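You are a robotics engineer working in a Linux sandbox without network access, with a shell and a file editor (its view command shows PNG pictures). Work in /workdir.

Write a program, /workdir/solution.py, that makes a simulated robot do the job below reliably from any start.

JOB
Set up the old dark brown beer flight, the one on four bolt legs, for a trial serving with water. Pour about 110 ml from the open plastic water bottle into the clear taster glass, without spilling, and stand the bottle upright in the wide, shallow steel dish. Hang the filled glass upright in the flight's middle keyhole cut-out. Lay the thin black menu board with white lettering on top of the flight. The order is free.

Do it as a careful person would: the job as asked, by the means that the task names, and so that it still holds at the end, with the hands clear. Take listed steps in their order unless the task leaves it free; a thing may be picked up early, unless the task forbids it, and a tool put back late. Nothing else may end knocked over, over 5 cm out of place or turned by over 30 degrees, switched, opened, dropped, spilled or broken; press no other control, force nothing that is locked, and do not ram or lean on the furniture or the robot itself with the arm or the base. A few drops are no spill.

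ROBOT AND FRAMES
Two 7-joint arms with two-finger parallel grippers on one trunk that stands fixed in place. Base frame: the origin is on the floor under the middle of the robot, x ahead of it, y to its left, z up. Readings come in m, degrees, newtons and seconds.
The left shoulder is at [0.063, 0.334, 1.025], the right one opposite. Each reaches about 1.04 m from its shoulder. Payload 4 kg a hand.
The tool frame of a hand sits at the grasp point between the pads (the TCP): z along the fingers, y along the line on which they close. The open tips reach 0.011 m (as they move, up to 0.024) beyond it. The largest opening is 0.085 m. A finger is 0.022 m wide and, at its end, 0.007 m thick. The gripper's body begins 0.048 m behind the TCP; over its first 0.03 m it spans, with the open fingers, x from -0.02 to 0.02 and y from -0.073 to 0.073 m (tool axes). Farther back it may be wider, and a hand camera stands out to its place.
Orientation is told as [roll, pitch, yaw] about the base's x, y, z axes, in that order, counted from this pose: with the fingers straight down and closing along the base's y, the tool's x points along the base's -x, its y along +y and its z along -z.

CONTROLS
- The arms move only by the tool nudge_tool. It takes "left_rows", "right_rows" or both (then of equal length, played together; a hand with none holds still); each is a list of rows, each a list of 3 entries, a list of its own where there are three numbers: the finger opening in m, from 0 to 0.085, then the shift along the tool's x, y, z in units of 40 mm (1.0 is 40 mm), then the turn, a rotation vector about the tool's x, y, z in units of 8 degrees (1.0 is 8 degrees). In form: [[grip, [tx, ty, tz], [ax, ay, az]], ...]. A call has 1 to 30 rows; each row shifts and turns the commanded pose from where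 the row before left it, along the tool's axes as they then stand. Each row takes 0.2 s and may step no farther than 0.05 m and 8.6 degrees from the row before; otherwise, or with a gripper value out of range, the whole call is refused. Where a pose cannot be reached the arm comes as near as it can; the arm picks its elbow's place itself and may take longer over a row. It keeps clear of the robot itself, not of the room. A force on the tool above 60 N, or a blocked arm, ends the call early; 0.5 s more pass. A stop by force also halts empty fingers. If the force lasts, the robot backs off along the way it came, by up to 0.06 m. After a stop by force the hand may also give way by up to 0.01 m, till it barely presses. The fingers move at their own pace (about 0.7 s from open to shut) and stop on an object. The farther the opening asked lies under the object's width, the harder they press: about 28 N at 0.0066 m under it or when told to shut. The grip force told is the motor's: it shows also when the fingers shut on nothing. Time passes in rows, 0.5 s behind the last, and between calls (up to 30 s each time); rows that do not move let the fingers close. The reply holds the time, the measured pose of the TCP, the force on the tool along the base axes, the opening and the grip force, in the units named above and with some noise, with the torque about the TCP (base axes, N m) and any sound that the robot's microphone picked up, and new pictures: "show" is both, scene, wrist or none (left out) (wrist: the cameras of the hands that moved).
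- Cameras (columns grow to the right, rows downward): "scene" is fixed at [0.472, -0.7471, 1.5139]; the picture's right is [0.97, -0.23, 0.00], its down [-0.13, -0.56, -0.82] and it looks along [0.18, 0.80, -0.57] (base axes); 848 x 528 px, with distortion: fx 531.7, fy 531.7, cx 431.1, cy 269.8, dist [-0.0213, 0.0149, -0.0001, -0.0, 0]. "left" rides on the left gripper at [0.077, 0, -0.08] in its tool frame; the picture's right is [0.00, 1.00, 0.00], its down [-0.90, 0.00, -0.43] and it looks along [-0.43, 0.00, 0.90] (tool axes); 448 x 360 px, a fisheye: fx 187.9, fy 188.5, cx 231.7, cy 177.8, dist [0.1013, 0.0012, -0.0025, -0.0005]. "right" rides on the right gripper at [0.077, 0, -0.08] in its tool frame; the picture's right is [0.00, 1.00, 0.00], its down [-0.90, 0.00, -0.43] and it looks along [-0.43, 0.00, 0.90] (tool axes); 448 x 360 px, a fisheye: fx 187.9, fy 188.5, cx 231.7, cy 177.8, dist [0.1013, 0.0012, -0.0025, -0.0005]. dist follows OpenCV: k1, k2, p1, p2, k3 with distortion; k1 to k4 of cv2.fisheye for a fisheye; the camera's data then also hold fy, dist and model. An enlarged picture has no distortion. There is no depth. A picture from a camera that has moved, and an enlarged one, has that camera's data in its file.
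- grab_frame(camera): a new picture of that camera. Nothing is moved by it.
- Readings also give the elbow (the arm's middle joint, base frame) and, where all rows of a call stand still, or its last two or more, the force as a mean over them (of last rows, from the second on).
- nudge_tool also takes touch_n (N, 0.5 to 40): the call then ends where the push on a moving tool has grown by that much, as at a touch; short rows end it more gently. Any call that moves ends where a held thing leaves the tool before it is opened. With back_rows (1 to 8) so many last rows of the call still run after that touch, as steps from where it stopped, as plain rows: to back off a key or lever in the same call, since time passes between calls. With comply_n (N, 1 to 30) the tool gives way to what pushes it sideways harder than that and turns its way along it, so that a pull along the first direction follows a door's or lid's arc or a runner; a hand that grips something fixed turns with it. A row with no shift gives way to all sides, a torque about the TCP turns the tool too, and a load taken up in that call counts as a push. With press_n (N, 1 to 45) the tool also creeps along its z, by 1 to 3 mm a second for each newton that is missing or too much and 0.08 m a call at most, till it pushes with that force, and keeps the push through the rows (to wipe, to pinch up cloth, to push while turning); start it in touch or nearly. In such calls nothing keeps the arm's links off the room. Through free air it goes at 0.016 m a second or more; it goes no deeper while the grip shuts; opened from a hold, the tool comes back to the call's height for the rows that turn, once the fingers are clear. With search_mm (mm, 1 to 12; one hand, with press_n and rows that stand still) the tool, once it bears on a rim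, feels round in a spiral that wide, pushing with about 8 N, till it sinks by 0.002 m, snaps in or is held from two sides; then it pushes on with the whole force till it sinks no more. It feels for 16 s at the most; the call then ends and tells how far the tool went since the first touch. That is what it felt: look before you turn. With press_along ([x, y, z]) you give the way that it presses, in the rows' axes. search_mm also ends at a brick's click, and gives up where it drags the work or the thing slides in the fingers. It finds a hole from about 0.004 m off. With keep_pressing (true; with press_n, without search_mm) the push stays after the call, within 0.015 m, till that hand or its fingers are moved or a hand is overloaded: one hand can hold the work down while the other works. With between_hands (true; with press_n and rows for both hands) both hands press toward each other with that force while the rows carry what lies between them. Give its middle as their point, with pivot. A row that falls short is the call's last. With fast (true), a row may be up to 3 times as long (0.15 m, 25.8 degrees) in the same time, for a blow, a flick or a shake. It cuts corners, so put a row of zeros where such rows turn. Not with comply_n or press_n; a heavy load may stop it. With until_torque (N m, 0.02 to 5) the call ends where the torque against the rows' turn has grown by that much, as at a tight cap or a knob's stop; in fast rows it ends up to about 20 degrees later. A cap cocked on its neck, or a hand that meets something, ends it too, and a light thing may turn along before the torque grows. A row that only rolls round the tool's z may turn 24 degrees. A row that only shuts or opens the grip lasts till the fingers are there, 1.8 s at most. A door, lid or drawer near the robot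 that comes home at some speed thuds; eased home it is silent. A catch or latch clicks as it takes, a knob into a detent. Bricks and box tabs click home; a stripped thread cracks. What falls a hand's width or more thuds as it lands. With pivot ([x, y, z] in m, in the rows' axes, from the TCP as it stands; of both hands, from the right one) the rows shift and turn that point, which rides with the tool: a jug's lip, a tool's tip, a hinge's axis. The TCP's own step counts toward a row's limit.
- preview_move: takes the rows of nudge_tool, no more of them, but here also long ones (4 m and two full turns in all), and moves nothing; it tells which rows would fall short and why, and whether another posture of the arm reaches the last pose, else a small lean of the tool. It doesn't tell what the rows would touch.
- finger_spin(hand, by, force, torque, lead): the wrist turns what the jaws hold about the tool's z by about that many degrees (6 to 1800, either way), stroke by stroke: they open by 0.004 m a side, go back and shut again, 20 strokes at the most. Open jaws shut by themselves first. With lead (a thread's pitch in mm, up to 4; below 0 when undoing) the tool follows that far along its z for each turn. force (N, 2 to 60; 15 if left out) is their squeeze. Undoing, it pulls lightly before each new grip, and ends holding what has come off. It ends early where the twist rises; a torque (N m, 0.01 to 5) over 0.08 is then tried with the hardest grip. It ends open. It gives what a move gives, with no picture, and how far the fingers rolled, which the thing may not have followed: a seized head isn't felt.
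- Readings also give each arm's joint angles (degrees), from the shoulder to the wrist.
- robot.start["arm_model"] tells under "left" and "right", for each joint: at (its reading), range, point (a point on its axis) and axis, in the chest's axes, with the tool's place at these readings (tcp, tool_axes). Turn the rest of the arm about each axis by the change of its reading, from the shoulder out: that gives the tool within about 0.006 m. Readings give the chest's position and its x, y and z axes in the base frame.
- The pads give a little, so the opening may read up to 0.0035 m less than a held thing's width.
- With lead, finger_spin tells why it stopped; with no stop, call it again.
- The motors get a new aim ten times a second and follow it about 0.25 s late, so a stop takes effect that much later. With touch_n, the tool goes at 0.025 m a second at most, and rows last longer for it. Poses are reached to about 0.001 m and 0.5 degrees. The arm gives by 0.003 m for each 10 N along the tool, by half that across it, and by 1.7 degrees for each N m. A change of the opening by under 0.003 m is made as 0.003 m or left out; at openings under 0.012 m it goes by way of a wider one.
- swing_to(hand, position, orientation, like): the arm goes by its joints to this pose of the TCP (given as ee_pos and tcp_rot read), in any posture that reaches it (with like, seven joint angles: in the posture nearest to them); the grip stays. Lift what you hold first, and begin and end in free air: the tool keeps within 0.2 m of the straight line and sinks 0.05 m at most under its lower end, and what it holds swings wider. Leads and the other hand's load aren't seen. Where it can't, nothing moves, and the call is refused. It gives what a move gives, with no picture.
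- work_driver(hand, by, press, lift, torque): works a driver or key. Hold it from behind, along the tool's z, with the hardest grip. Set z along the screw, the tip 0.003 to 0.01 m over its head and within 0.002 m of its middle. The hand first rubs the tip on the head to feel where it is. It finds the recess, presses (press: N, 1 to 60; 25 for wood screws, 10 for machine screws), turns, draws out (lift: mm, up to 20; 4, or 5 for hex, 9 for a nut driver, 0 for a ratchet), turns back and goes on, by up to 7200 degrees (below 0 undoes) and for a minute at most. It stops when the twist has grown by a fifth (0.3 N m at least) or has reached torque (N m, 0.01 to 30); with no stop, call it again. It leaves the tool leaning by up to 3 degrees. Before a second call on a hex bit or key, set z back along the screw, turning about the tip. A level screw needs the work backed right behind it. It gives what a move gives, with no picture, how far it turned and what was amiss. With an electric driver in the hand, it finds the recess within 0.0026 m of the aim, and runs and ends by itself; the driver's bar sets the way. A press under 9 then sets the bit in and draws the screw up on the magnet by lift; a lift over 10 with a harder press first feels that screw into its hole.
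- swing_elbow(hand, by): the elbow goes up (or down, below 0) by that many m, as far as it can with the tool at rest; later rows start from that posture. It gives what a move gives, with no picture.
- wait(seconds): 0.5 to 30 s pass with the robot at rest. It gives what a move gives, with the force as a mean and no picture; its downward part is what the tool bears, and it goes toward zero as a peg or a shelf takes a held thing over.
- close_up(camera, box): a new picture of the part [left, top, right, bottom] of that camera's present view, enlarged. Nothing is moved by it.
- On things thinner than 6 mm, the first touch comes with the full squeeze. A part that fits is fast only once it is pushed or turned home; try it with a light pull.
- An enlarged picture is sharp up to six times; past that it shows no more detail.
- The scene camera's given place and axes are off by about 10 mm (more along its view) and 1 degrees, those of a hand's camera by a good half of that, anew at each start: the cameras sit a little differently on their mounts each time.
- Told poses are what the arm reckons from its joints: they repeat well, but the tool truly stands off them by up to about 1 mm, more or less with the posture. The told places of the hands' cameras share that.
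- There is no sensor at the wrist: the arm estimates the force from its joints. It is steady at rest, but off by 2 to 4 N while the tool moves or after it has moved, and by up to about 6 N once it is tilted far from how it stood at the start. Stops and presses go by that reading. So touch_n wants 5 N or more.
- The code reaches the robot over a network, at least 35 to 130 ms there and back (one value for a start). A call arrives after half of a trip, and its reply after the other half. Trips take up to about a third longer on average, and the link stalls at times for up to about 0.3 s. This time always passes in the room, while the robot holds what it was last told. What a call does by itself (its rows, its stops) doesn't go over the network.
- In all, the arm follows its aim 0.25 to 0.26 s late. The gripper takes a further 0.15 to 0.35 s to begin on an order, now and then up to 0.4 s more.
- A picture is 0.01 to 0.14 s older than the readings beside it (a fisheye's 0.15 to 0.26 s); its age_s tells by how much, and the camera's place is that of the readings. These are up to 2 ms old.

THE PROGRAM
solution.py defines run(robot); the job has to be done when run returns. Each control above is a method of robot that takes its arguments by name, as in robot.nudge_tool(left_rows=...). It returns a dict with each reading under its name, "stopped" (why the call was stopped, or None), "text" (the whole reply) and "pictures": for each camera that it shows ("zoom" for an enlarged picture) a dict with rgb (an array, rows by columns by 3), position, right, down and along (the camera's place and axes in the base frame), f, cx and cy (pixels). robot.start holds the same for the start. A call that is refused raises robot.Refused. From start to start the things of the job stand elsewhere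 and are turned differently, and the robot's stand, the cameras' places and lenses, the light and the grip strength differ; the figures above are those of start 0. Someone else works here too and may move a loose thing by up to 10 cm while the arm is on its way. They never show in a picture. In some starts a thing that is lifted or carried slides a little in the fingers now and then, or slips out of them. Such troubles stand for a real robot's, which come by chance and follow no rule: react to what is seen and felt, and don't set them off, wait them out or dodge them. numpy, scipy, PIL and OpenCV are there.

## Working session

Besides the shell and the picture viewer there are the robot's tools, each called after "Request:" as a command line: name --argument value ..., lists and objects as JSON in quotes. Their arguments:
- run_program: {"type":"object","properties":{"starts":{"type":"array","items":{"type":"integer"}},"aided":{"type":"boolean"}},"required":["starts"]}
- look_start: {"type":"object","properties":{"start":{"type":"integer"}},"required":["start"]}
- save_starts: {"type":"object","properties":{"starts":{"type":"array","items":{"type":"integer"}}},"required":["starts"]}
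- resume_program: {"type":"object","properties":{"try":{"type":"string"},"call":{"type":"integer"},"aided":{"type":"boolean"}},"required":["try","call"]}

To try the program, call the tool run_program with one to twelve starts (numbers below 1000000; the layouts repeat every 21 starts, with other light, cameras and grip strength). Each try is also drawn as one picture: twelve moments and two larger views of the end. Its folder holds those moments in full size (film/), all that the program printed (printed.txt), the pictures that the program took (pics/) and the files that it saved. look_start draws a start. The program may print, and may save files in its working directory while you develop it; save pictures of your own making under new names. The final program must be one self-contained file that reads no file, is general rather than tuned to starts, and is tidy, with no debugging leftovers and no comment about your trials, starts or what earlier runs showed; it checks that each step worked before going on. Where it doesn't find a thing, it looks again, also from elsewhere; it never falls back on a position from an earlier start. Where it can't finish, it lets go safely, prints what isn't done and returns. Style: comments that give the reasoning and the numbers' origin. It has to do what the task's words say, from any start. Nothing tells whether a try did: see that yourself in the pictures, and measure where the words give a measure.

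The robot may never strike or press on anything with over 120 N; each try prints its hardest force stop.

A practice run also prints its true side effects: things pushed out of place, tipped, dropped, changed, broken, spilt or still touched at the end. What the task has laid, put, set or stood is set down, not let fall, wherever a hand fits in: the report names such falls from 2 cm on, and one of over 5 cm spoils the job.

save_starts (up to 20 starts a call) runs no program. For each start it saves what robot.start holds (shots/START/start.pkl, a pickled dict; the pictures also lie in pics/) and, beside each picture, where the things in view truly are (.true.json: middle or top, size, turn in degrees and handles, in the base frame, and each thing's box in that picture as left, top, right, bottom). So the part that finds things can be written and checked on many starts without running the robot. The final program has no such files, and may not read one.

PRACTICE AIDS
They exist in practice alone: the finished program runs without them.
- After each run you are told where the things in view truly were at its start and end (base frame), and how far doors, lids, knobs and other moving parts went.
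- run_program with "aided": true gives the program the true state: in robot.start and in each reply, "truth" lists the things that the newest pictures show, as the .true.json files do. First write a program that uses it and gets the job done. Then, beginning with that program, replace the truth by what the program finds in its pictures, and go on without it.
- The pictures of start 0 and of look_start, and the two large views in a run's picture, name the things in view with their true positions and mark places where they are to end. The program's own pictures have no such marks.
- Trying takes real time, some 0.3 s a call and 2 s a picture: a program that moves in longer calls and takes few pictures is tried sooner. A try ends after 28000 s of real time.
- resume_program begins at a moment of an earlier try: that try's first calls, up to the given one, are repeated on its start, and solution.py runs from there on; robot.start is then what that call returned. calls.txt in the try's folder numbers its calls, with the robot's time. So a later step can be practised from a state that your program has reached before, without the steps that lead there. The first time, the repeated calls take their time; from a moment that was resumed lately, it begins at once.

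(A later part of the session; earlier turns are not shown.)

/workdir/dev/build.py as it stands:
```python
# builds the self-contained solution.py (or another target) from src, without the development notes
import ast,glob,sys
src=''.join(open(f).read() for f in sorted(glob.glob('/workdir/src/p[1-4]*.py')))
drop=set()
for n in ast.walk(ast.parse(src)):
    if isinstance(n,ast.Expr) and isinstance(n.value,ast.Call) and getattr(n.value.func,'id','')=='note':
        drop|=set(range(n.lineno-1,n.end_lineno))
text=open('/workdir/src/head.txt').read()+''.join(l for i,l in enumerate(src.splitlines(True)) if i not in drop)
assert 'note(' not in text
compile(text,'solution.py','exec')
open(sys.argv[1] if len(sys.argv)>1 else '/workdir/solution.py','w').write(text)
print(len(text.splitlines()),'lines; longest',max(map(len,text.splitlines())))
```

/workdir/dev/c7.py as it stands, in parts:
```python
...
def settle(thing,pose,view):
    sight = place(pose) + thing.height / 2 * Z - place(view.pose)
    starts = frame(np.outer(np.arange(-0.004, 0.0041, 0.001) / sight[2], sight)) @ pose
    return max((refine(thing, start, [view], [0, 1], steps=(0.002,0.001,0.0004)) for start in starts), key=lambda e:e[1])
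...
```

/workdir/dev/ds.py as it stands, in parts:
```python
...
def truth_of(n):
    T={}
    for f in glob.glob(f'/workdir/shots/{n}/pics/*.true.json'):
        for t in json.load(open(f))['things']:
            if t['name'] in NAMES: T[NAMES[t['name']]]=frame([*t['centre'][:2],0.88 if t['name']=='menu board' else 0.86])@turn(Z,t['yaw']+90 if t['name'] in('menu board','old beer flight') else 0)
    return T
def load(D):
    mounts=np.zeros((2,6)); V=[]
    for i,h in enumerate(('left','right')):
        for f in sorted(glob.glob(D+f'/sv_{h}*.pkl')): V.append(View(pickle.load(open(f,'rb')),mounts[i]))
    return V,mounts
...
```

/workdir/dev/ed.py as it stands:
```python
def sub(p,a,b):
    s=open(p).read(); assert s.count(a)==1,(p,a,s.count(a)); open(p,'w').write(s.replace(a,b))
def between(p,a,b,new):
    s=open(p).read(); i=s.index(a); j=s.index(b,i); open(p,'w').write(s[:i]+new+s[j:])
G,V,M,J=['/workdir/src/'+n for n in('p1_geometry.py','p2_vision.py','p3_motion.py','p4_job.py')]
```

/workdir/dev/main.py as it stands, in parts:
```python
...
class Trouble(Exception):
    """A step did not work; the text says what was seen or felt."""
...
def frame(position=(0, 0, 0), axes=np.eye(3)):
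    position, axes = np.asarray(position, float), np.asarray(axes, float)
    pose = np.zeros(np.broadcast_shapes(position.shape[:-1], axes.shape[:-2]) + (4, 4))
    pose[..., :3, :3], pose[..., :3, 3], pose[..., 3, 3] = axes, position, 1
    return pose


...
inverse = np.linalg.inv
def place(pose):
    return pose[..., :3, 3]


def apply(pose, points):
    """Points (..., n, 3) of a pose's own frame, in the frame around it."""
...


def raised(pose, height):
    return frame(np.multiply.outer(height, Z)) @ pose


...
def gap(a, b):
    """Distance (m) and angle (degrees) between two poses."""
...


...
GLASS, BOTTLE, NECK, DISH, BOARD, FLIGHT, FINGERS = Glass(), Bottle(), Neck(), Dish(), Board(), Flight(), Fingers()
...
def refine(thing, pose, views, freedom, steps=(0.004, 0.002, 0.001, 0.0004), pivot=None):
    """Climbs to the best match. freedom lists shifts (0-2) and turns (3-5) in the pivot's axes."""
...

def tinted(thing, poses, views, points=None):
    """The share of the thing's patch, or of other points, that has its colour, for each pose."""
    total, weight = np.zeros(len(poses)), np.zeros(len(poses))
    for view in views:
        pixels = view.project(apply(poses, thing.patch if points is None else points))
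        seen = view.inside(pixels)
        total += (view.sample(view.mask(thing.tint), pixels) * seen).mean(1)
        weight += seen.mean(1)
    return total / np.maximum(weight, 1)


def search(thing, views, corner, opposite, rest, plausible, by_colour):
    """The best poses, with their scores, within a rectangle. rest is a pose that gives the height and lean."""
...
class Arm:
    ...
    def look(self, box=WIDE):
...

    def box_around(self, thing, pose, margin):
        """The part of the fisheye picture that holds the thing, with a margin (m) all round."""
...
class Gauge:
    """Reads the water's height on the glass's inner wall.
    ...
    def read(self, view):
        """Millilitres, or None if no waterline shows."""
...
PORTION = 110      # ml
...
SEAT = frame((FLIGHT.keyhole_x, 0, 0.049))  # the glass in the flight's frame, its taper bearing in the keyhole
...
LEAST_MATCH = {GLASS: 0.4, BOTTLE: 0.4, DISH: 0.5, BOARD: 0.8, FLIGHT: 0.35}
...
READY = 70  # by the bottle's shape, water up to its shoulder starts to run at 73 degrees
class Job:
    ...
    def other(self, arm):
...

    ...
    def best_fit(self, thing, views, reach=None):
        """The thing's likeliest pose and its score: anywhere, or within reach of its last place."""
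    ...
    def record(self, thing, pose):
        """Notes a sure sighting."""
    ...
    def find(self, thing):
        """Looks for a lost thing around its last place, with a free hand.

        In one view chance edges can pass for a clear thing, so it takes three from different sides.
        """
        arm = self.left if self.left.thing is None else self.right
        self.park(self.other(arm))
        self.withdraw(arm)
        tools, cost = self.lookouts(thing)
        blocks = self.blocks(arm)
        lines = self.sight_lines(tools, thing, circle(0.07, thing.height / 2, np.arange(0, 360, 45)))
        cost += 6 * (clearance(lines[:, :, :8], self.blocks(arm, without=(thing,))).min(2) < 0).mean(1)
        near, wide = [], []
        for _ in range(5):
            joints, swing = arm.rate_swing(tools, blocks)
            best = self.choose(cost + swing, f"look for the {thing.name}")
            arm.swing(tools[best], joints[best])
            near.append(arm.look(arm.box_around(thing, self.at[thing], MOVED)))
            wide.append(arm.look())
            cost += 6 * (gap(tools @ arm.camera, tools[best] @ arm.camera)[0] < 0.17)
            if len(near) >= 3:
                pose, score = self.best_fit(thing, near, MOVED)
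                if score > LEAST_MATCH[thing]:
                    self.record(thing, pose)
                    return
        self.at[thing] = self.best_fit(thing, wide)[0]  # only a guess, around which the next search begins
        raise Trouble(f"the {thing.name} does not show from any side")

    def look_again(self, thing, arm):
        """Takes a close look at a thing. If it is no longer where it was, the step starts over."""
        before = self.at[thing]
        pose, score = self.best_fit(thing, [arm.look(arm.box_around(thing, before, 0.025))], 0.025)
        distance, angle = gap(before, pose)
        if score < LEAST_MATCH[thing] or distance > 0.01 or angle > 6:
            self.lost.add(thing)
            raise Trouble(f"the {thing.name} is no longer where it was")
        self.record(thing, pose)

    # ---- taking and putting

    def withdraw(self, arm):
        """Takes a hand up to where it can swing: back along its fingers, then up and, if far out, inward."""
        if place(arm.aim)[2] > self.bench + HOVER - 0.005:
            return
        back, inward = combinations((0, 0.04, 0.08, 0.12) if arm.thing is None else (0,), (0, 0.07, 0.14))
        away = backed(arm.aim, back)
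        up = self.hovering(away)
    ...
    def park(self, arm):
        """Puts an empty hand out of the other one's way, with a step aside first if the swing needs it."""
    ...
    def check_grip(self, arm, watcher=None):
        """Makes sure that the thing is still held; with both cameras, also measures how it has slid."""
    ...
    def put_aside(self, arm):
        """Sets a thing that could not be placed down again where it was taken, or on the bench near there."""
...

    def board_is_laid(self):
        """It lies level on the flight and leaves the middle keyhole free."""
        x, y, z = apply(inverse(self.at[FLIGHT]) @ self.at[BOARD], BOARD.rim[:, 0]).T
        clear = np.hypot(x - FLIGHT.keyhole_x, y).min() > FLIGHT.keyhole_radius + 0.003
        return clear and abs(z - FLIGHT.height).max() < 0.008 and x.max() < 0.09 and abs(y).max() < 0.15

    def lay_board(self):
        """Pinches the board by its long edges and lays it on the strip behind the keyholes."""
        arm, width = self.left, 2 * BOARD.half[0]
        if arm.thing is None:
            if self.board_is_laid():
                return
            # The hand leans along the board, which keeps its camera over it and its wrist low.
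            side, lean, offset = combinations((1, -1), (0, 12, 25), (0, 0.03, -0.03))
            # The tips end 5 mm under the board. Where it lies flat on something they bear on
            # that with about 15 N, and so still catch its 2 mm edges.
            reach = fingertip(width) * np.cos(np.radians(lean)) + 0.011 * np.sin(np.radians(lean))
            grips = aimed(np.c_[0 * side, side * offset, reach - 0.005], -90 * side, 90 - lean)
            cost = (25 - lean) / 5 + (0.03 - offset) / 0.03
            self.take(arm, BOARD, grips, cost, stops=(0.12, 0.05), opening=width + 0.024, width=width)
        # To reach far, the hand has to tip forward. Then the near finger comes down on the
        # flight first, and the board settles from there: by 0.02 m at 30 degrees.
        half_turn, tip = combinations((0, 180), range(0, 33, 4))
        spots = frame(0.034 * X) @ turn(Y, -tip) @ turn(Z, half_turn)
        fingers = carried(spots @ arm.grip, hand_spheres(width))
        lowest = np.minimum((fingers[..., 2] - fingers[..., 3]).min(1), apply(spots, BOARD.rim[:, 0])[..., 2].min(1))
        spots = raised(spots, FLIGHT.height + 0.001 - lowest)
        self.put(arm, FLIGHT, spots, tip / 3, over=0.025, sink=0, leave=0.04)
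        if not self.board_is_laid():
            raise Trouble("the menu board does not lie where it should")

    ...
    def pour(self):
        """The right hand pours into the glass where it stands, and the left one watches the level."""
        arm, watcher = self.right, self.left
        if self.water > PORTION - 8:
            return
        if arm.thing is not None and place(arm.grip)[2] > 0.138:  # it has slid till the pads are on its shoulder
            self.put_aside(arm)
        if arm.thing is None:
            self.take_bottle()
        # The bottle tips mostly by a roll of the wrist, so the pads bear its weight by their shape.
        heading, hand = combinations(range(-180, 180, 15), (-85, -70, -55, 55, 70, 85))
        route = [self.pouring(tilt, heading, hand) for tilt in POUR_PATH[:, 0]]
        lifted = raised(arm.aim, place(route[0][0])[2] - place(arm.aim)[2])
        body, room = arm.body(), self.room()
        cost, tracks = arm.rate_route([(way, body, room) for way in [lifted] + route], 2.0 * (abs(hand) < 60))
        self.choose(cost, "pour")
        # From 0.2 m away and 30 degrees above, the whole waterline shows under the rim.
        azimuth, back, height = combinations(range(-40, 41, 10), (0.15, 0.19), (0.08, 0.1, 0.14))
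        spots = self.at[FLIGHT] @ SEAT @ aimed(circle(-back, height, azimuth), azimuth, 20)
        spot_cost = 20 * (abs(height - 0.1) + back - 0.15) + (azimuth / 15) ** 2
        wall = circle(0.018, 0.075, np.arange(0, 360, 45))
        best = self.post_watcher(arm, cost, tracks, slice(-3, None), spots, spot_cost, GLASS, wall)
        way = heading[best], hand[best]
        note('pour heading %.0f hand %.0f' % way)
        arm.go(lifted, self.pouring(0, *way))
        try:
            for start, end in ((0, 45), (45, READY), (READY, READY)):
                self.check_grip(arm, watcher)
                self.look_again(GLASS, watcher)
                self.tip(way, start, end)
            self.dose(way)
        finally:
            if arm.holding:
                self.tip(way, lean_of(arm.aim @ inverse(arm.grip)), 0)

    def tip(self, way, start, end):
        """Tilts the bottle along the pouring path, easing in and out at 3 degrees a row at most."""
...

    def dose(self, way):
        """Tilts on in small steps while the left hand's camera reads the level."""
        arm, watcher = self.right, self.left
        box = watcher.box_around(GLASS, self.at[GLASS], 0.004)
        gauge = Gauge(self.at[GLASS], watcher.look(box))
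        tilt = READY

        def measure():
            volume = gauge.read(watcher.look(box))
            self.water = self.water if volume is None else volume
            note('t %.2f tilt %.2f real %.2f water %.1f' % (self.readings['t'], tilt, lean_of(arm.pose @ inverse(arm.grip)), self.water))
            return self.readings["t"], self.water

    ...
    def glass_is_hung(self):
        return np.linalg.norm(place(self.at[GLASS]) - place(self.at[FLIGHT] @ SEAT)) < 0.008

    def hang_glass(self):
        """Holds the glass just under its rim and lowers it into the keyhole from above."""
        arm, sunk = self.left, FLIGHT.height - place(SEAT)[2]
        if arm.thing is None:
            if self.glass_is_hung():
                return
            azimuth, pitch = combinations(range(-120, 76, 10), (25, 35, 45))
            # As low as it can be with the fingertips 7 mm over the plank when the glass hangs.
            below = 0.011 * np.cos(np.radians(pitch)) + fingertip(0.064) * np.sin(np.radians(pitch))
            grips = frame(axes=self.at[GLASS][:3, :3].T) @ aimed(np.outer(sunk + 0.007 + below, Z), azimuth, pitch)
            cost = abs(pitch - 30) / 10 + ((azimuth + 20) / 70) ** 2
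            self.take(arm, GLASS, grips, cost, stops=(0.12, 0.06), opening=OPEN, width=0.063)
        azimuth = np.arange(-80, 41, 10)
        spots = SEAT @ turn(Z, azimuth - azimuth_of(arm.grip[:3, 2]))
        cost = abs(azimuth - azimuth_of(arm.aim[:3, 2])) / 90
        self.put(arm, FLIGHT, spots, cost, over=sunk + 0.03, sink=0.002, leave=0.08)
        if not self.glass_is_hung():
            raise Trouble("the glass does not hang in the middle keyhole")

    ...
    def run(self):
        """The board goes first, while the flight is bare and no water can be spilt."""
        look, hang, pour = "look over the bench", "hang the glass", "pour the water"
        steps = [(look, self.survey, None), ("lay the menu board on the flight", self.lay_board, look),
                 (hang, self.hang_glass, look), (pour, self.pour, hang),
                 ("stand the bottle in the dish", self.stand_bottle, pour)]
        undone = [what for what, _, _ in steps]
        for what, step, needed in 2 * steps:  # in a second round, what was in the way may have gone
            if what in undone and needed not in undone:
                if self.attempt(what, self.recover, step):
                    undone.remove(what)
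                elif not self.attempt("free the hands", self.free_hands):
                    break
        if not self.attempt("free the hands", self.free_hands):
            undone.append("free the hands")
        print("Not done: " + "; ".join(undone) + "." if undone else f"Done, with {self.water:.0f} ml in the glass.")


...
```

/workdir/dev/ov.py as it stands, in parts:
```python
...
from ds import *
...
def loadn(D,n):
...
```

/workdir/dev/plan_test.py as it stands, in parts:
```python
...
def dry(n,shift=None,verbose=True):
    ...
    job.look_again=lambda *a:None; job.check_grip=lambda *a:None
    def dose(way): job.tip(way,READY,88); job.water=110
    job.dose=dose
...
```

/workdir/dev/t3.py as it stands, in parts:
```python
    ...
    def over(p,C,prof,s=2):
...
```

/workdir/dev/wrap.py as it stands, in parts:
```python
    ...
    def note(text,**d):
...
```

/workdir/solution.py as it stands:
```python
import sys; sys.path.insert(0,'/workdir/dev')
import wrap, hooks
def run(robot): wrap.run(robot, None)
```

```bash
cd /workdir/dev; cat > c8.py <<'EOF'
from ov import *
import re
M=pickle.load(open('/tmp/mounts.pkl','rb'))
print([round((b-.86)*1e3,1) for _,_,b in M.values()])
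DZ=np.arange(-0.006, 0.0061, 0.001)
R={}
for run,(old,new,b) in M.items():
    D='../runs/'+run; n=int(run[-3:]); T=truth_of(n%21)
    for m in range(n%21+21,40,21):
        for k,v in truth_of(m).items(): T.setdefault(k,v)
    for k,name,s in re.findall(r'\[(\d+)\] detect (glass|bottle|dish) at [\d.]+: ([\d.]+)',open(D+'/log.txt').read()):
        d=loadn(D,int(k))
        if len(d['V'])!=1: continue
        v=d['V'][0]; i=np.argmin(abs(old-v.mount).sum(1))
        if abs(old[i]-v.mount).sum()>1e-9: continue
        v.mount[:]=new[i]
        p=d['pose']; key=name; t=T[name]; lev=b
        if place(p)[2]>.87:
            if name!='glass': continue
            key='hung'; t=T['flight']@SEAT; lev=b+.049
        if np.linalg.norm((place(p)-place(t))[:2])>.014: continue
        rest=frame((*place(t)[:2],lev)); th=d['th']
        f=search(th,[v],place(t)[:2]-.025,place(t)[:2]+.025,rest,lambda p:True,name=='bottle')
        p,s1=max(f,key=lambda e:e[1],default=(rest,0))
        sight = place(p) + th.height / 2 * Z - place(v.pose)
        fits=[refine(th,st,[v],[0,1],steps=(0.002,0.001,0.0004)) for st in frame(np.outer(DZ/sight[2],sight))@p]
        R.setdefault(key,[]).append((n,int(k),np.array([s for _,s in fits]),np.array([(place(q)-place(t))[:2] for q,_ in fits])*1e3))
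pickle.dump(R,open('/tmp/c8.pkl','wb'))
for key,v in R.items():
    S=np.array([x[2] for x in v]); E=np.linalg.norm([x[3] for x in v],axis=2)
    print(key,'mean err by dz',E.mean(0).round(1),'\n   mean score',S.mean(0).round(2))
    for c in (0,.002,.005,.01,.02,1):
        j=(S-c*(DZ*1e3-1)**2).argmax(1); e=E[np.arange(len(E)),j]; print('   c',c,np.percentile(e,[50,90,95,100]).round(1))
EOF
time python3 c8.py
```

```text
[np.float64(0.2), np.float64(-0.7), np.float64(-1.7), np.float64(0.2), np.float64(0.5), np.float64(0.2), np.float64(0.5), np.float64(-0.5), np.float64(0.8), np.float64(-0.5), np.float64(-0.8), np.float64(-0.6), np.float64(-2.6), np.float64(-1.9), np.float64(-1.2), np.float64(-1.0), np.float64(0.1), np.float64(1.1), np.float64(-0.4), np.float64(-1.0)]
bottle mean err by dz [6.1 5.6 5.  5.2 5.1 4.4 3.  2.6 2.7 3.3 3.3 2.8 3.4] 
   mean score [0.64 0.66 0.66 0.67 0.67 0.74 0.85 0.86 0.77 0.65 0.61 0.58 0.56]
   c 0 [1.8 3.2 3.6 4.7]
   c 0.002 [1.8 3.2 3.6 4.7]
   c 0.005 [1.8 3.2 3.6 4.7]
   c 0.01 [1.8 3.3 3.7 4.7]
   c 0.02 [1.8 3.3 3.8 4.8]
   c 1 [2.2 4.2 5.4 7. ]
glass mean err by dz [7.8 6.9 5.7 4.6 3.  1.6 1.4 1.8 2.6 3.6 4.6 5.9 7.1] 
   mean score [0.69 0.71 0.73 0.74 0.75 0.81 0.84 0.82 0.79 0.76 0.71 0.68 0.65]
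   c 0 [ 1.1  4.1  6.  10.4]
   c 0.002 [1.  1.9 3.2 4.6]
   c 0.005 [1.  1.8 1.9 4.7]
   c 0.01 [1.1 1.9 2.7 4.7]
   c 0.02 [1.1 2.4 2.7 4.7]
   c 1 [1.6 3.4 3.9 4.8]
dish mean err by dz [3.8 3.4 2.7 2.1 1.5 1.3 1.4 1.6 1.9 2.4 2.9 3.3 3.3] 
   mean score [0.87 0.85 0.85 0.9  0.96 1.02 1.06 1.08 1.07 1.04 0.98 0.91 0.85]
   c 0 [1.5 2.2 2.5 3.4]
   c 0.002 [1.5 2.5 2.6 3.4]
   c 0.005 [1.5 2.5 2.6 3.4]
   c 0.01 [1.6 2.5 2.6 3.6]
   c 0.02 [1.5 2.6 2.7 3.6]
   c 1 [1.5 2.6 2.7 3.6]
hung mean err by dz [12.  10.5  9.2  7.9  6.3  4.3  3.1  2.4  2.8  3.8  4.9  6.8  8.4] 
   mean score [0.51 0.53 0.54 0.56 0.57 0.59 0.62 0.64 0.62 0.6  0.56 0.53 0.51]
   c 0 [ 2.   4.2  5.5 12.9]
   c 0.002 [1.8 3.9 4.1 4.2]
   c 0.005 [1.9 3.9 4.2 8.6]
   c 0.01 [2.  3.9 4.2 8.6]
   c 0.02 [2.1 3.8 3.9 8.6]
   c 1 [2.3 3.8 4.2 8.6]
real	0m37.907s
user	0m36.742s
sys	0m1.199s
```

```bash
cd /workdir/dev; cat > e9.py <<'EOF'
from ed import *
sub(V,'''def tinted(thing, poses, views, points=None):''','''def settle(thing, pose, view):
    """Lets the fit of a round thing in one view slide along the line of sight.

    Seen from the side, each mm by which its foot's height is off would else shift it by up to 5 mm.
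    """
    sight, lifts = place(pose) + thing.height / 2 * Z - place(view.pose), np.arange(-0.005, 0.0051, 0.001)
    fits = [refine(thing, start, [view], [0, 1], steps=(0.002, 0.001, 0.0004))
            for start in frame(np.outer(lifts / sight[2], sight)) @ pose]
    return fits[np.argmax([score for _, score in fits] - (lifts / 0.018) ** 2)]


def tinted(thing, poses, views, points=None):''')
between(J,'''    def look_again(self, thing, arm):''','''    # ---- taking and putting''','''    def look_again(self, thing, arm):
        """Takes a close look at a thing and gives its fit. If it is no longer where it was, the step starts over."""
        before = self.at[thing]
        view = arm.look(arm.box_around(thing, before, 0.025))
        pose, score = self.best_fit(thing, [view], 0.025)
        if isinstance(thing, Round) and score > 0:
            pose, score = settle(thing, pose, view)
        standing = raised(pose, place(before)[2] - place(pose)[2])
        distance, angle = gap(before, standing)
        note('again %s %.2f moved %.1f lift %.1f' % (thing.name, score, distance * 1e3, (place(pose) - place(before))[2] * 1e3))
        if score < LEAST_MATCH[thing] or distance > 0.01 or angle > 6:
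            self.lost.add(thing)
            raise Trouble(f"the {thing.name} is no longer where it was")
        self.record(thing, standing)
        return pose

''')
sub(J,'''        self.park(self.other(arm))
        self.withdraw(arm)
        tools, hand = self.at[thing] @ grips''','''        if self.other(arm).thing is not None:  # that hand will be needed for its camera
            self.put_aside(self.other(arm))
        self.park(self.other(arm))
        self.withdraw(arm)
        tools, hand = self.at[thing] @ grips''')
between(J,'''    def board_is_laid(self):''','''    def lay_board(self):''','''    def board_covers_keyhole(self):
        x, y, z = place(inverse(self.at[BOARD]) @ self.at[FLIGHT] @ frame((FLIGHT.keyhole_x, 0, FLIGHT.height)))
        beside = np.linalg.norm(np.maximum(np.abs([x, y]) - BOARD.half, 0))
        return abs(z) < 0.02 and beside < FLIGHT.keyhole_radius + 0.003

    def board_is_laid(self):
        """It lies level on the flight and leaves the middle keyhole free."""
        x, y, z = apply(inverse(self.at[FLIGHT]) @ self.at[BOARD], BOARD.rim[:, 0]).T
        on_top = abs(z - FLIGHT.height).max() < 0.008 and abs(x).max() < 0.09 and abs(y).max() < 0.15
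        return on_top and not self.board_covers_keyhole()

''')
sub(J,'''        return np.linalg.norm(place(self.at[GLASS]) - place(self.at[FLIGHT] @ SEAT)) < 0.008''','''        return np.linalg.norm(place(self.at[GLASS]) - place(self.at[FLIGHT] @ SEAT)) < 0.012''')
sub(J,'''            if self.glass_is_hung():
                return
''','''            if self.glass_is_hung():
                return
            if self.board_covers_keyhole():
                raise Trouble("the menu board covers the keyhole")
''')
sub(J,'''        """The right hand pours into the glass where it stands, and the left one watches the level."""
        arm, watcher = self.right, self.left
        if self.water > PORTION - 8:
            return
''','''        """The right hand pours into the hanging glass, and the left one watches the level."""
        arm, watcher = self.right, self.left
        self.hang_glass()  # nothing to do, unless a look has shown it elsewhere
        if self.water > PORTION - 8:
            return
''')
sub(J,'''        # The bottle tips mostly by a roll of the wrist''','''        # The bottle tips mostly by a roll of the wrist''')
sub(J,'''            for start, end in ((0, 45), (45, READY), (READY, READY)):
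                self.check_grip(arm, watcher)
                self.look_again(GLASS, watcher)
                self.tip(way, start, end)
            self.dose(way)''','''            for start, end in ((0, 45), (45, READY), (READY, READY)):
                self.check_grip(arm, watcher)
                glass = self.look_again(GLASS, watcher)
                self.tip(way, start, end)
            self.dose(way, glass)''')
sub(J,'''    def dose(self, way):
        """Tilts on in small steps while the left hand's camera reads the level."""''','''    def dose(self, way, glass):
        """Tilts on in small steps while the left hand's camera, which sees the glass at that pose, reads the level."""''')
sub(J,'''        box = watcher.box_around(GLASS, self.at[GLASS], 0.004)
        gauge = Gauge(self.at[GLASS], watcher.look(box))''','''        box = watcher.box_around(GLASS, glass, 0.004)
        gauge = Gauge(glass, watcher.look(box))''')
EOF
python3 e9.py; python3 -c "import ds"; cat t25.py; cat hooks.py; cat wrap.py
```

```text
from plan_test import *
for n in map(int,sys.argv[1:]):
    res,out,t,job=dry(n); i=[k for k,o in enumerate(out) if o.startswith('take the bottle')]
    print(n,place(job.at[FLIGHT])[:2].round(2),res,' | '.join(o for o in out[i[0]:] if 'park' not in o).replace('the ','').replace(', cost','').split('| put spot')[0] if i else out[-3:])
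# development only: emulates disturbances by spoiling what the program believes
import numpy as np, main
from main import *
def moved(job):
    rng=np.random.default_rng(int(abs(job.readings['right_joint angles'][0]*1000)))
    def shift(th):
        for _ in range(300):
            p=frame(circle(rng.uniform(.05,.1),0,rng.uniform(0,360)))@job.at[th]
            if th in(BOARD,FLIGHT): p=p@turn(Z,rng.uniform(-15,15))
            if th is FLIGHT:
                if place(p)[0]<place(job.at[th])[0]+.005 and abs(place(p)[1]-place(job.at[th])[1])<.09: break
                continue
            bl=np.array(job.thing_blocks(without=(th,))+job.furniture)
            if clearance(carried(p,skin(th))[None],bl).min()>.02 and place(p)[0]-th.half[0]>.38: break
        main.note('HOOK believe %s at %s, really %s'%(th.name,place(p).round(3),place(job.at[th]).round(3))); job.at[th]=p
    done=set()
    def once(key,th):
        if key not in done: done.add(key); shift(th)
    ot,op,otb=job.take,job.put,job.take_bottle
    def take(arm,th,*a,**k): once(('t',th),th); return ot(arm,th,*a,**k)
    def put(arm,sup,*a,**k):
        if arm.thing is not BOARD: once(('p',sup),sup)
        return op(arm,sup,*a,**k)
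    def tb(): otb(); once('pour',GLASS)
    job.take,job.put,job.take_bottle=take,put,tb
    job.run()
def aside(job):
    done=set(); op=job.put
    mode=int(abs(job.readings['right_joint angles'][0]*1000))%2
    def put(arm,sup,*a,**k):
        th=arm.thing
        if th not in done and (th is BOARD or ALL):
            done.add(th); main.note('HOOK put aside '+th.name)
            if th is BOARD:
                job.at[BOARD]=frame((-.085,0,-OFFCUT))@job.at[BOARD]@turn(Z,TW)
            job.free_hands(); job.lost.add(th); raise Trouble('hook')
        return op(arm,sup,*a,**k)
    job.put=put
    job.run()
def board_only(tw):
    def hook(job):
        global ALL,TW
        ALL,TW=False,tw
        job.pour=job.stand_bottle=job.hang_glass=lambda:None
        aside(job)
    return hook
# development wrapper: logs notes, saves views, compares with the truth
import sys,pickle,traceback,time
import numpy as np, cv2
import main
from main import *
NAMES={'water bottle':'bottle','taster glass':'glass','steel parts dish':'dish','menu board':'menu board','old beer flight':'flight'}
def run(robot,hook=None):
    log=open('log.txt','w'); job=Job(robot); n=[0]; truth={}; calls=[0]
    np.set_printoptions(precision=4,suppress=True,linewidth=170)
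    pickle.dump(robot.start,open('start.pkl','wb'))
    def note(text,**d):
        if d.get('views'):
            n[0]+=1; th=d['thing']
            pickle.dump(dict(text=text,thing=th.name,pose=d['pose'],tool=d.get('tool'),grip=d.get('grip'),truth=job.readings.get('truth'),at={k.name:v for k,v in job.at.items()},bench=job.bench,
               views=[dict(rgb=v.rgb,f=v.f,cx=v.centre[0],cy=v.centre[1],position=place(v.told),right=v.told[:3,0],down=v.told[:3,1],along=v.told[:3,2],mount=v.mount.copy()) for v in d['views']] if len(d['views'])<6 or th is FLIGHT else None),open('n%03d.pkl'%n[0],'wb'))
            text='[%d] '%n[0]+text
            if d['pose'] is not None and not text.split('] ')[1].startswith('t '):
                text+=' pos %s'%place(d['pose']).round(4)
                for t in job.readings.get('truth') or []:
                    if NAMES.get(t['name'])==th.name:
                        text+=' err %s tilt %s'%(((apply(d['pose'],np.array([[0,0,t['size'][2]/2 if th is not FLIGHT else .099]]))[0]-t['centre'])*1000).round(1),t['tilt'])
        log.write('c%d %.1f %s\n'%(calls[0],job.readings['t'],text)); log.flush()
    main.note=note
    oc=Arm.call
    def call(self,control,**a):
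        calls[0]+=1; r=oc(self,control,**a)
        if r.get('stopped'): note('STOPPED %s: %s'%(control,r['stopped']))
        if 'sound' in r.get('text','').lower() or 'heard' in r.get('text','').lower(): note('SOUND '+r['text'][-200:])
        return r
    Arm.call=call
    og=Job.check_grip
    def cg(self,arm,w=None):
        for t in job.readings.get('truth') or []:
            if NAMES.get(t['name'])==arm.thing.name and w is None: note('grip check width %.4f'%arm.width)
        return og(self,arm,w)
    Job.check_grip=cg
    import builtins
    def pr(*a): note(' '.join(map(str,a))); builtins.print(*a)
    main.print=pr
    if hook: hook(job)
    else: job.run()
    note('end cpu %.0f'%time.process_time())
```

```bash
cd /workdir/dev; cat > ../src/head.txt <<'EOF'
"""Sets up the old beer flight for a trial serving with water.

The order is free, so the water comes last and no full glass is ever carried: the left hand
lays the menu board on the flight and hangs the empty glass in the middle keyhole. The right
hand fills it there, while the left hand's camera reads the level, and stands the bottle in
the dish.

Things are found by fitting their outlines to the hand cameras' pictures, and every move
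is chosen from many candidates with a model of the arms and of what stands on the bench.
Lengths are in m, angles in degrees.
"""

EOF
cat > e9.py <<'EOF'
from ed import *
sub(J,'''"""The board goes first, while the flight is bare and no water can be spilt."""''','''"""The board goes first, as the hand that lays it passes over the keyholes."""''')
EOF
python3 e9.py; python3 build.py; python3 -c "import ds"; python3 -m pyflakes ../solution.py 2>&1 | head; time python3 t25.py 0 5 13
```

```text
1521 lines; longest 127
python3.13: No module named pyflakes
Traceback (most recent call last):
  File "/workdir/dev/t25.py", line 3, in <module>
    res,out,t,job=dry(n); i=[k for k,o in enumerate(out) if o.startswith('take the bottle')]
                  ~~~^^^
  File "/workdir/dev/plan_test.py", line 36, in dry
    for st in(job.lay_board,job.hang_glass,job.pour,job.stand_bottle): st()
                                                                       ~~^^
  File "/workdir/dev/main.py", line 1378, in pour
    self.dose(way, glass)
    ~~~~~~~~~^^^^^^^^^^^^
TypeError: dry.<locals>.dose() takes 1 positional argument but 2 were given

real	0m7.507s
user	0m7.101s
sys	0m0.601s
```

```bash
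cd /workdir/dev; cat plan_test.py | sed -n 1,45p; sed -i 's/def dose(way)/def dose(way,g=None)/' plan_test.py; time python3 t25.py 0 5 13; awk 'length>120{print FILENAME": "FNR": "length}' ../solution.py
```

```text
# dry run of the planner on a layout, with a fake robot that follows my own kinematics
from ds import *
import main
class Fake:
    class Refused(Exception): pass
    def __init__(s,n): s.start=pickle.load(open(f'/workdir/shots/{n}/start.pkl','rb'))
def dry(n,shift=None,verbose=True):
    job=Job(Fake(n)); T=truth_of(n)
    for m in range(n+21,40,21):
        for k,v in truth_of(m).items(): T.setdefault(k,v)
    out=[]; main.note=lambda t,**d: out.append(t)
    job.bench=.86
    for th in THINGS: job.at[th]=T[th.name]
    job.furniture=[block(job.at[FLIGHT],(np.ptp(x)/2,np.ptp(y)/2),*z,middle=(np.mean(x),np.mean(y))) for x,y,z in FURNITURE]
    if shift: shift(job)
    job.offcut=[block(job.at[BOARD],(0.02,0.1),-OFFCUT,0)]
    def setq(a,q):
        p=a.forward(q[None])[0][0]; job.readings[a.side+'_joint angles']=q; job.readings[a.side+'_ee_pos']=place(p)
        job.readings[a.side+'_tcp_rot']=Rotation.from_matrix(p[:3,:3]@FINGERS_DOWN).as_euler('xyz',degrees=True)
    for a in(job.left,job.right):
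        def swing(goal,q,a=a):
            setq(a,a.solve(np.array(q,float)[None],goal[None],20)[0][0]); a.aim=goal
        def follow(poses,a=a,**k):
            q=a.joints[None]
            for p in poses: q,m=a.solve(q,p[None],2)
            setq(a,q[0]); a.aim=poses[-1]
            if m[0]>.004: return 'short'
        def set_opening(o,a=a): a.opening=o; job.readings[a.side+'_grip_width']=o if o>.06 else o+.014
        a.swing,a.follow,a.set_opening=swing,follow,set_opening
        p,az,pi=SURVEY[-1]; swing(aimed(np.multiply(p,(1,a.sign,1)),a.sign*az,pi),(10,0,0,80,10,55,-45))
    job.look_again=lambda *a:None; job.check_grip=lambda *a:None
    def dose(way): job.tip(way,READY,88); job.water=110
    job.dose=dose
    t=time.time(); res='ok'
    try:
        for st in(job.lay_board,job.hang_glass,job.pour,job.stand_bottle): st()
        for a in(job.left,job.right): job.withdraw(a)
    except Trouble as e: res='FAIL %s'%e
    return res,out,time.time()-t,job
if __name__=='__main__':
    for n in map(int,sys.argv[2:]):
        res,out,t,job=dry(n)
        if sys.argv[1]=='v': print(n,res,'%.0fs'%t); print('\n'.join(out))
        else: print(n,res,'%.0fs'%t,' | '.join(o.split(': ')[1].replace(' of ','/').replace(', cost','') for o in out if ', cost' in o and 'park' not in o))
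0 [0.78 0.1 ] ok take bottle: 24 of 80 2.7 | grip az -31 pitch 20 joints [  46.   35.    1.   73.   74.   72. -103.] | width 0.0610 force 0.1 | pour: 10 of 144 2.0 | watch glass: 30 of 54 0.6 | watch glass: 94 of 7776 10.4 | route cost 4.8; watch az -30 pitch 20 at [0.62 0.18 1.01] cost 5.6 | pour heading 105 hand -85 | put bottle down: 38 of 171 2.4 
5 [0.78 0.1 ] ok take bottle: 36 of 80 1.7 | grip az -17 pitch 20 joints [  44.   23.    1.   93.   82.   55. -108.] | width 0.0610 force 0.0 | pour: 10 of 144 1.6 | watch glass: 36 of 54 0.6 | watch glass: 98 of 7776 10.4 | route cost 4.7; watch az -30 pitch 20 at [0.62 0.18 1.01] cost 5.6 | pour heading 105 hand -85 | put bottle down: 37 of 171 2.5 
13 [0.78 0.15] ok take bottle: 28 of 80 2.0 | grip az -38 pitch 20 joints [ 53.  44.   1.  55.  70.  88. -99.] | width 0.0610 force 0.1 | pour: 11 of 144 1.4 | watch glass: 18 of 54 0.5 | watch glass: 67 of 7776 9.1 | route cost 1.9; watch az -30 pitch 20 at [0.59 0.24 1.01] cost 7.2 | pour heading 90 hand -70 | put bottle down: 43 of 171 2.2 
../solution.py: 649: 122
../solution.py: 1190: 125
../solution.py: 1223: 127
../solution.py: 1276: 126
real	0m28.124s
user	0m26.495s
sys	0m1.568s
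```

Request:
run_program --starts '[120,121]'

```text
start 120: the program ran to its end; ended at 319 s after 223 calls; force stops 0; side effects: none; picture: runs/029_start120/film.png
truly, at the start (base frame, m): water bottle middle [0.682, -0.069, 0.966], turned 143.0 degrees; taster glass middle [0.634, 0.091, 0.913], turned 77.0 degrees; steel parts dish middle [0.453, -0.035, 0.881], turned 80.0 degrees; old beer flight second keyhole top [0.752, 0.2, 0.906], turned -90.0 degrees; menu board middle [0.55, 0.28, 0.881], turned -90.0 degrees; old beer flight middle [0.783, 0.2, 0.959], turned -90.0 degrees; cherry offcut middle [0.55, 0.28, 0.87], turned -90.0 degrees; work light button middle [0.66, 0.518, 1.153], slid to -0.0 (shut 0.0, open 0.002); lid middle [0.5, -0.33, 0.866], turned -90.0 degrees; grimy carriage bolt middle [0.727, 0.335, 0.917], turned -90.0 degrees
truly, at the end (base frame, m): water bottle middle [0.449, -0.034, 0.98], turned 160.0 degrees; taster glass middle [0.751, 0.2, 0.963], turned 86.0 degrees; steel parts dish middle [0.453, -0.035, 0.881], turned 80.0 degrees; old beer flight second keyhole top [0.751, 0.2, 0.906], turned -90.0 degrees; menu board middle [0.817, 0.201, 0.97], turned -91.0 degrees; old beer flight middle [0.783, 0.2, 0.959], turned -90.0 degrees; work light button middle [0.66, 0.518, 1.153], slid to -0.0 (shut 0.0, open 0.002); cherry offcut middle [0.55, 0.28, 0.87], turned -90.0 degrees; grimy carriage bolt middle [0.727, 0.335, 0.917], turned -90.0 degrees; small-headed carriage bolt middle [0.725, 0.067, 0.917], turned -90.0 degrees; lid middle [0.5, -0.33, 0.866], turned -90.0 degrees
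truly, parts that move: work light button slides from 0 (shut) to 2 (open) mm: -0 at the start, -0 to -0 on the way, -0 at the end; second toolbox latch turns from 0 (shut) to 80 (open) degrees: -0 at the start, -0 to -0 on the way, -0 at the end; first toolbox latch turns from 0 (shut) to 80 (open) degrees: -0 at the start, -0 to -0 on the way, -0 at the end; top tool drawer slides from 0 (shut) to 360 (open) mm: 0 at the start, 0 to 0 on the way, 0 at the end; middle tool drawer slides from 0 (shut) to 360 (open) mm: 0 at the start, 0 to 0 on the way, 0 at the end; toolbox handle turns from 0 (shut) to 90 (open) degrees: -0 at the start, -0 to -0 on the way, -0 at the end; toolbox lid turns from 0 (shut) to 100 (open) degrees: -0 at the start, -0 to -0 on the way, -0 at the end
Done, with 109 ml in the glass.

start 121: the program ran to its end; ended at 334 s after 226 calls; force stops 0; side effects: none; picture: runs/029_start121/film.png
truly, at the start (base frame, m): water bottle middle [0.816, -0.037, 0.966], turned -19.0 degrees; taster glass middle [0.457, 0.171, 0.913], turned -150.0 degrees; steel parts dish middle [0.499, -0.016, 0.881], turned -46.0 degrees; old beer flight second keyhole top [0.752, 0.2, 0.906], turned -90.0 degrees; menu board middle [0.55, 0.28, 0.881], turned -90.0 degrees; old beer flight middle [0.783, 0.2, 0.959], turned -90.0 degrees; work light button middle [0.66, 0.518, 1.153], slid to -0.0 (shut 0.0, open 0.002); cherry offcut middle [0.55, 0.28, 0.87], turned -90.0 degrees; lid middle [0.5, -0.33, 0.866], turned -90.0 degrees; new carriage bolt middle [0.74, -0.577, 0.868], turned -90.0 degrees; new carriage bolt middle [0.74, -0.543, 0.868], turned -90.0 degrees; new carriage bolt middle [0.74, -0.509, 0.868], turned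 -90.0 degrees; new carriage bolt middle [0.74, -0.475, 0.868], turned -90.0 degrees
truly, at the end (base frame, m): water bottle middle [0.497, -0.017, 0.98], turned -17.0 degrees; taster glass middle [0.752, 0.201, 0.962], turned -110.0 degrees; steel parts dish middle [0.499, -0.016, 0.881], turned -46.0 degrees; old beer flight second keyhole top [0.752, 0.201, 0.906], turned -90.0 degrees; menu board middle [0.82, 0.204, 0.97], turned -90.0 degrees; old beer flight middle [0.783, 0.201, 0.959], turned -90.0 degrees; work light button middle [0.66, 0.518, 1.153], slid to -0.0 (shut 0.0, open 0.002); cherry offcut middle [0.55, 0.28, 0.87], turned -90.0 degrees; small-headed carriage bolt middle [0.725, 0.068, 0.917], turned -90.0 degrees; grimy carriage bolt middle [0.728, 0.336, 0.917], turned -90.0 degrees; lid middle [0.5, -0.33, 0.866], turned -90.0 degrees
truly, parts that move: work light button slides from 0 (shut) to 2 (open) mm: -0 at the start, -0 to -0 on the way, -0 at the end; second toolbox latch turns from 0 (shut) to 80 (open) degrees: -0 at the start, -0 to -0 on the way, -0 at the end; first toolbox latch turns from 0 (shut) to 80 (open) degrees: -0 at the start, -0 to -0 on the way, -0 at the end; top tool drawer slides from 0 (shut) to 360 (open) mm: 0 at the start, 0 to 0 on the way, 0 at the end; middle tool drawer slides from 0 (shut) to 360 (open) mm: 0 at the start, 0 to 0 on the way, 0 at the end; toolbox handle turns from 0 (shut) to 90 (open) degrees: -0 at the start, -0 to -0 on the way, -0 at the end; toolbox lid turns from 0 (shut) to 100 (open) degrees: -0 at the start, -0 to -0 on the way, -0 at the end
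Done, with 110 ml in the glass.
```

```bash
cd /workdir; cp solution.py dev/fallback_v2.py; cp -r src dev/src_v3
```

```text
(no output)
```

View /workdir/runs/029_start121/film.png

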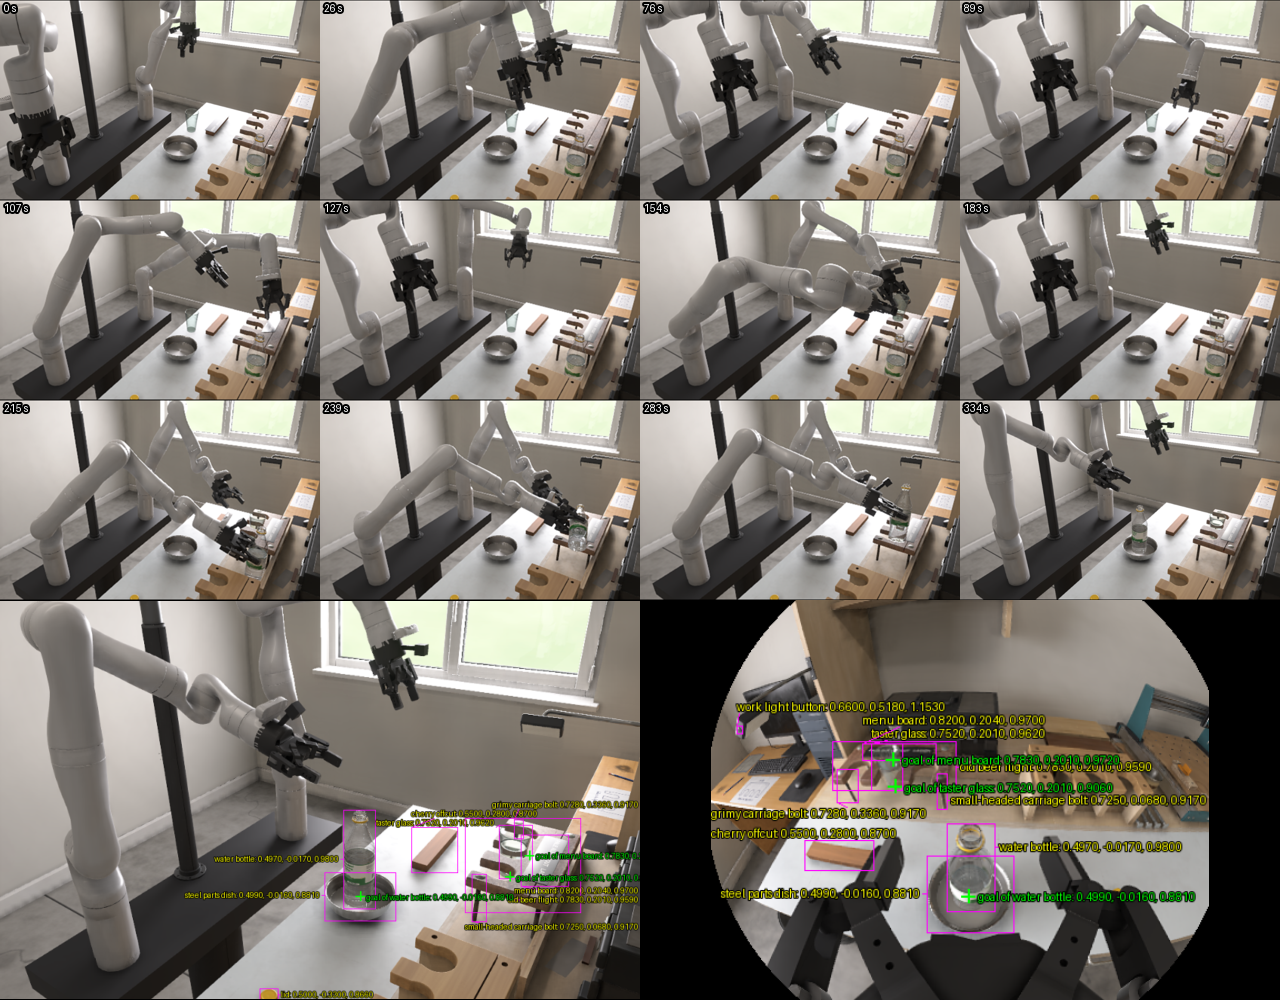

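```bash
cd /workdir/runs; for d in $(grep -l -E "slipped|left the tool" */log.txt); do echo "== $d: $(grep -c 'slipped out' $d)"; grep -E "HOOK|slipped out|left the tool|detect menu board at 0.8[56]|detect menu board at 0.9[0-5]" $d | cut -c1-130 | head -14; done 2>/dev/null | head -150
```

```text
== 018_start12/log.txt: 0
c37 94.2 STOPPED nudge_tool: stopped in row 6 (left hand): the held thing left the tool; the commanded pose is now the measured on
c37 94.2 Trouble while trying to lay the menu board on the flight: the left arm stopped: stopped in row 6 (left hand): the held th
== 024_start15/log.txt: 0
c37 96.0 HOOK put aside menu board
c58 134.2 [8] detect menu board at 0.860: 2.11 / 1.48 pos [0.4658 0.2808 0.8596] err [ 0.8 -0.2 -0.4] tilt 0
c62 142.2 [9] detect menu board at 0.860: 2.36 / 1.67 pos [0.4656 0.2813 0.8596] err [ 0.6  0.3 -0.4] tilt 0
c65 144.7 [10] detect menu board at 0.860: 2.28 / 1.64 pos [0.4656 0.2817 0.8596] err [ 0.6  0.7 -0.4] tilt 0
c69 156.7 STOPPED nudge_tool: stopped in row 29 (left hand): the held thing left the tool; the commanded pose is now the measured 
c69 156.7 Trouble while trying to lay the menu board on the flight: the left arm stopped: stopped in row 29 (left hand): the held 
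== 025_start2/log.txt: 0
c37 94.3 HOOK put aside menu board
c58 131.8 [8] detect menu board at 0.860: 2.38 / 1.74 pos [0.5134 0.2594 0.8598] err [ 0.4  0.4 -0.2] tilt 0
c62 141.1 [9] detect menu board at 0.860: 2.56 / 1.82 pos [0.5148 0.259  0.8598] err [ 1.8  0.  -0.2] tilt 0
c65 143.5 [10] detect menu board at 0.860: 2.54 / 1.95 pos [0.5145 0.2594 0.8598] err [ 1.5  0.4 -0.2] tilt 0
c83 175.3 [11] detect menu board at 0.860: 2.35 / 1.75 pos [0.5141 0.2594 0.8598] err [ 0.1  0.4 -0.2] tilt 0
c87 182.4 [12] detect menu board at 0.860: 2.59 / 1.86 pos [0.5133 0.2606 0.8598] err [-0.7  1.6 -0.2] tilt 0
c90 184.8 [13] detect menu board at 0.860: 2.49 / 0.34 pos [0.5132 0.2602 0.8598] err [-0.8  1.2 -0.2] tilt 0
c108 216.0 [14] detect menu board at 0.860: 2.35 / 1.71 pos [0.5146 0.2592 0.8598] err [-0.4  0.2 -0.2] tilt 0
c112 225.2 [15] detect menu board at 0.860: 2.61 / 1.86 pos [0.5156 0.2592 0.8598] err [ 0.6  0.2 -0.2] tilt 0
c115 227.5 [16] detect menu board at 0.860: 2.58 / 1.82 pos [0.5152 0.2592 0.8598] err [ 0.2  0.2 -0.2] tilt 0
c148 274.4 [20] detect menu board at 0.857: 2.03 / 1.57 pos [0.516  0.258  0.8574] err [ 0.  -1.  -2.6] tilt 0
c154 316.5 [22] detect menu board at 0.857: 2.58 / 1.83 pos [0.5186 0.2576 0.8574] err [ 2.6 -1.4 -2.6] tilt 0
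c157 318.9 [23] detect menu board at 0.857: 2.55 / 1.80 pos [0.5185 0.258  0.8574] err [ 2.5 -1.  -2.6] tilt 0
c175 351.4 [24] detect menu board at 0.857: 2.04 / 1.48 pos [0.5179 0.258  0.8574] err [-0.1 -1.  -2.6] tilt 0
== 026_start100/log.txt: 0
c196 316.5 STOPPED nudge_tool: stopped in row 7 (left hand): the held thing left the tool; the commanded pose is now the measured 
c196 316.5 Trouble while trying to hang the glass: the left arm stopped: stopped in row 7 (left hand): the held thing left the too
== 026_start102/log.txt: 0
c203 312.5 STOPPED nudge_tool: stopped in row 7 (left hand): the held thing left the tool; the commanded pose is now the measured 
c203 312.5 Trouble while trying to hang the glass: the left arm stopped: stopped in row 7 (left hand): the held thing left the too
== 026_start108/log.txt: 0
c199 307.4 STOPPED nudge_tool: stopped in row 8 (left hand): the held thing left the tool; the commanded pose is now the measured 
c199 307.4 Trouble while trying to hang the glass: the left arm stopped: stopped in row 8 (left hand): the held thing left the too
== 026_start109/log.txt: 0
c38 97.6 STOPPED nudge_tool: stopped in row 9 (left hand): the held thing left the tool; the commanded pose is now the measured on
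c38 97.6 Trouble while trying to lay the menu board on the flight: the left arm stopped: stopped in row 9 (left hand): the held th
c54 124.7 [8] detect menu board at 0.859: 2.31 / 1.33 pos [0.4386 0.2289 0.8593]
c58 140.5 [9] detect menu board at 0.859: 2.49 / 1.81 pos [0.4377 0.2277 0.8593]
c61 142.8 [10] detect menu board at 0.859: 2.38 / 1.83 pos [0.4377 0.228  0.8593]
c79 174.4 [11] detect menu board at 0.859: 2.44 / 1.62 pos [0.4389 0.2258 0.8593]
c83 191.2 [12] detect menu board at 0.859: 2.40 / 1.78 pos [0.4377 0.2257 0.8593]
c86 193.7 [13] detect menu board at 0.859: 2.32 / 1.73 pos [0.438  0.2255 0.8593]
c90 201.4 STOPPED nudge_tool: stopped in row 6 (left hand): the held thing left the tool; the commanded pose is now the measured o
c90 201.4 Trouble while trying to lay the menu board on the flight: the left arm stopped: stopped in row 6 (left hand): the held t
c106 228.6 [14] detect menu board at 0.859: 2.30 / 1.20 pos [0.44   0.2389 0.8593]
c110 245.1 [15] detect menu board at 0.859: 2.47 / 1.86 pos [0.4384 0.2381 0.8593]
c113 247.6 [16] detect menu board at 0.859: 2.29 / 1.76 pos [0.4385 0.2375 0.8593]
c117 260.2 STOPPED nudge_tool: stopped in row 30 (left hand): the held thing left the tool; the commanded pose is now the measured
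== 028_start110/log.txt: 0
c37 94.1 STOPPED nudge_tool: stopped in row 5 (left hand): the held thing left the tool; the commanded pose is now the measured on
c37 94.1 Trouble while trying to lay the menu board on the flight: the left arm stopped: stopped in row 5 (left hand): the held th
c63 140.0 STOPPED nudge_tool: stopped in row 6 (left hand): the held thing left the tool; the commanded pose is now the measured o
c63 140.0 Trouble while trying to lay the menu board on the flight: the left arm stopped: stopped in row 6 (left hand): the held t
c153 309.8 STOPPED nudge_tool: stopped in row 17 (right hand): the held thing left the tool; the commanded pose is now the measure
c153 309.8 Trouble while trying to pour the water: the right arm stopped: stopped in row 17 (right hand): the held thing left the 
```

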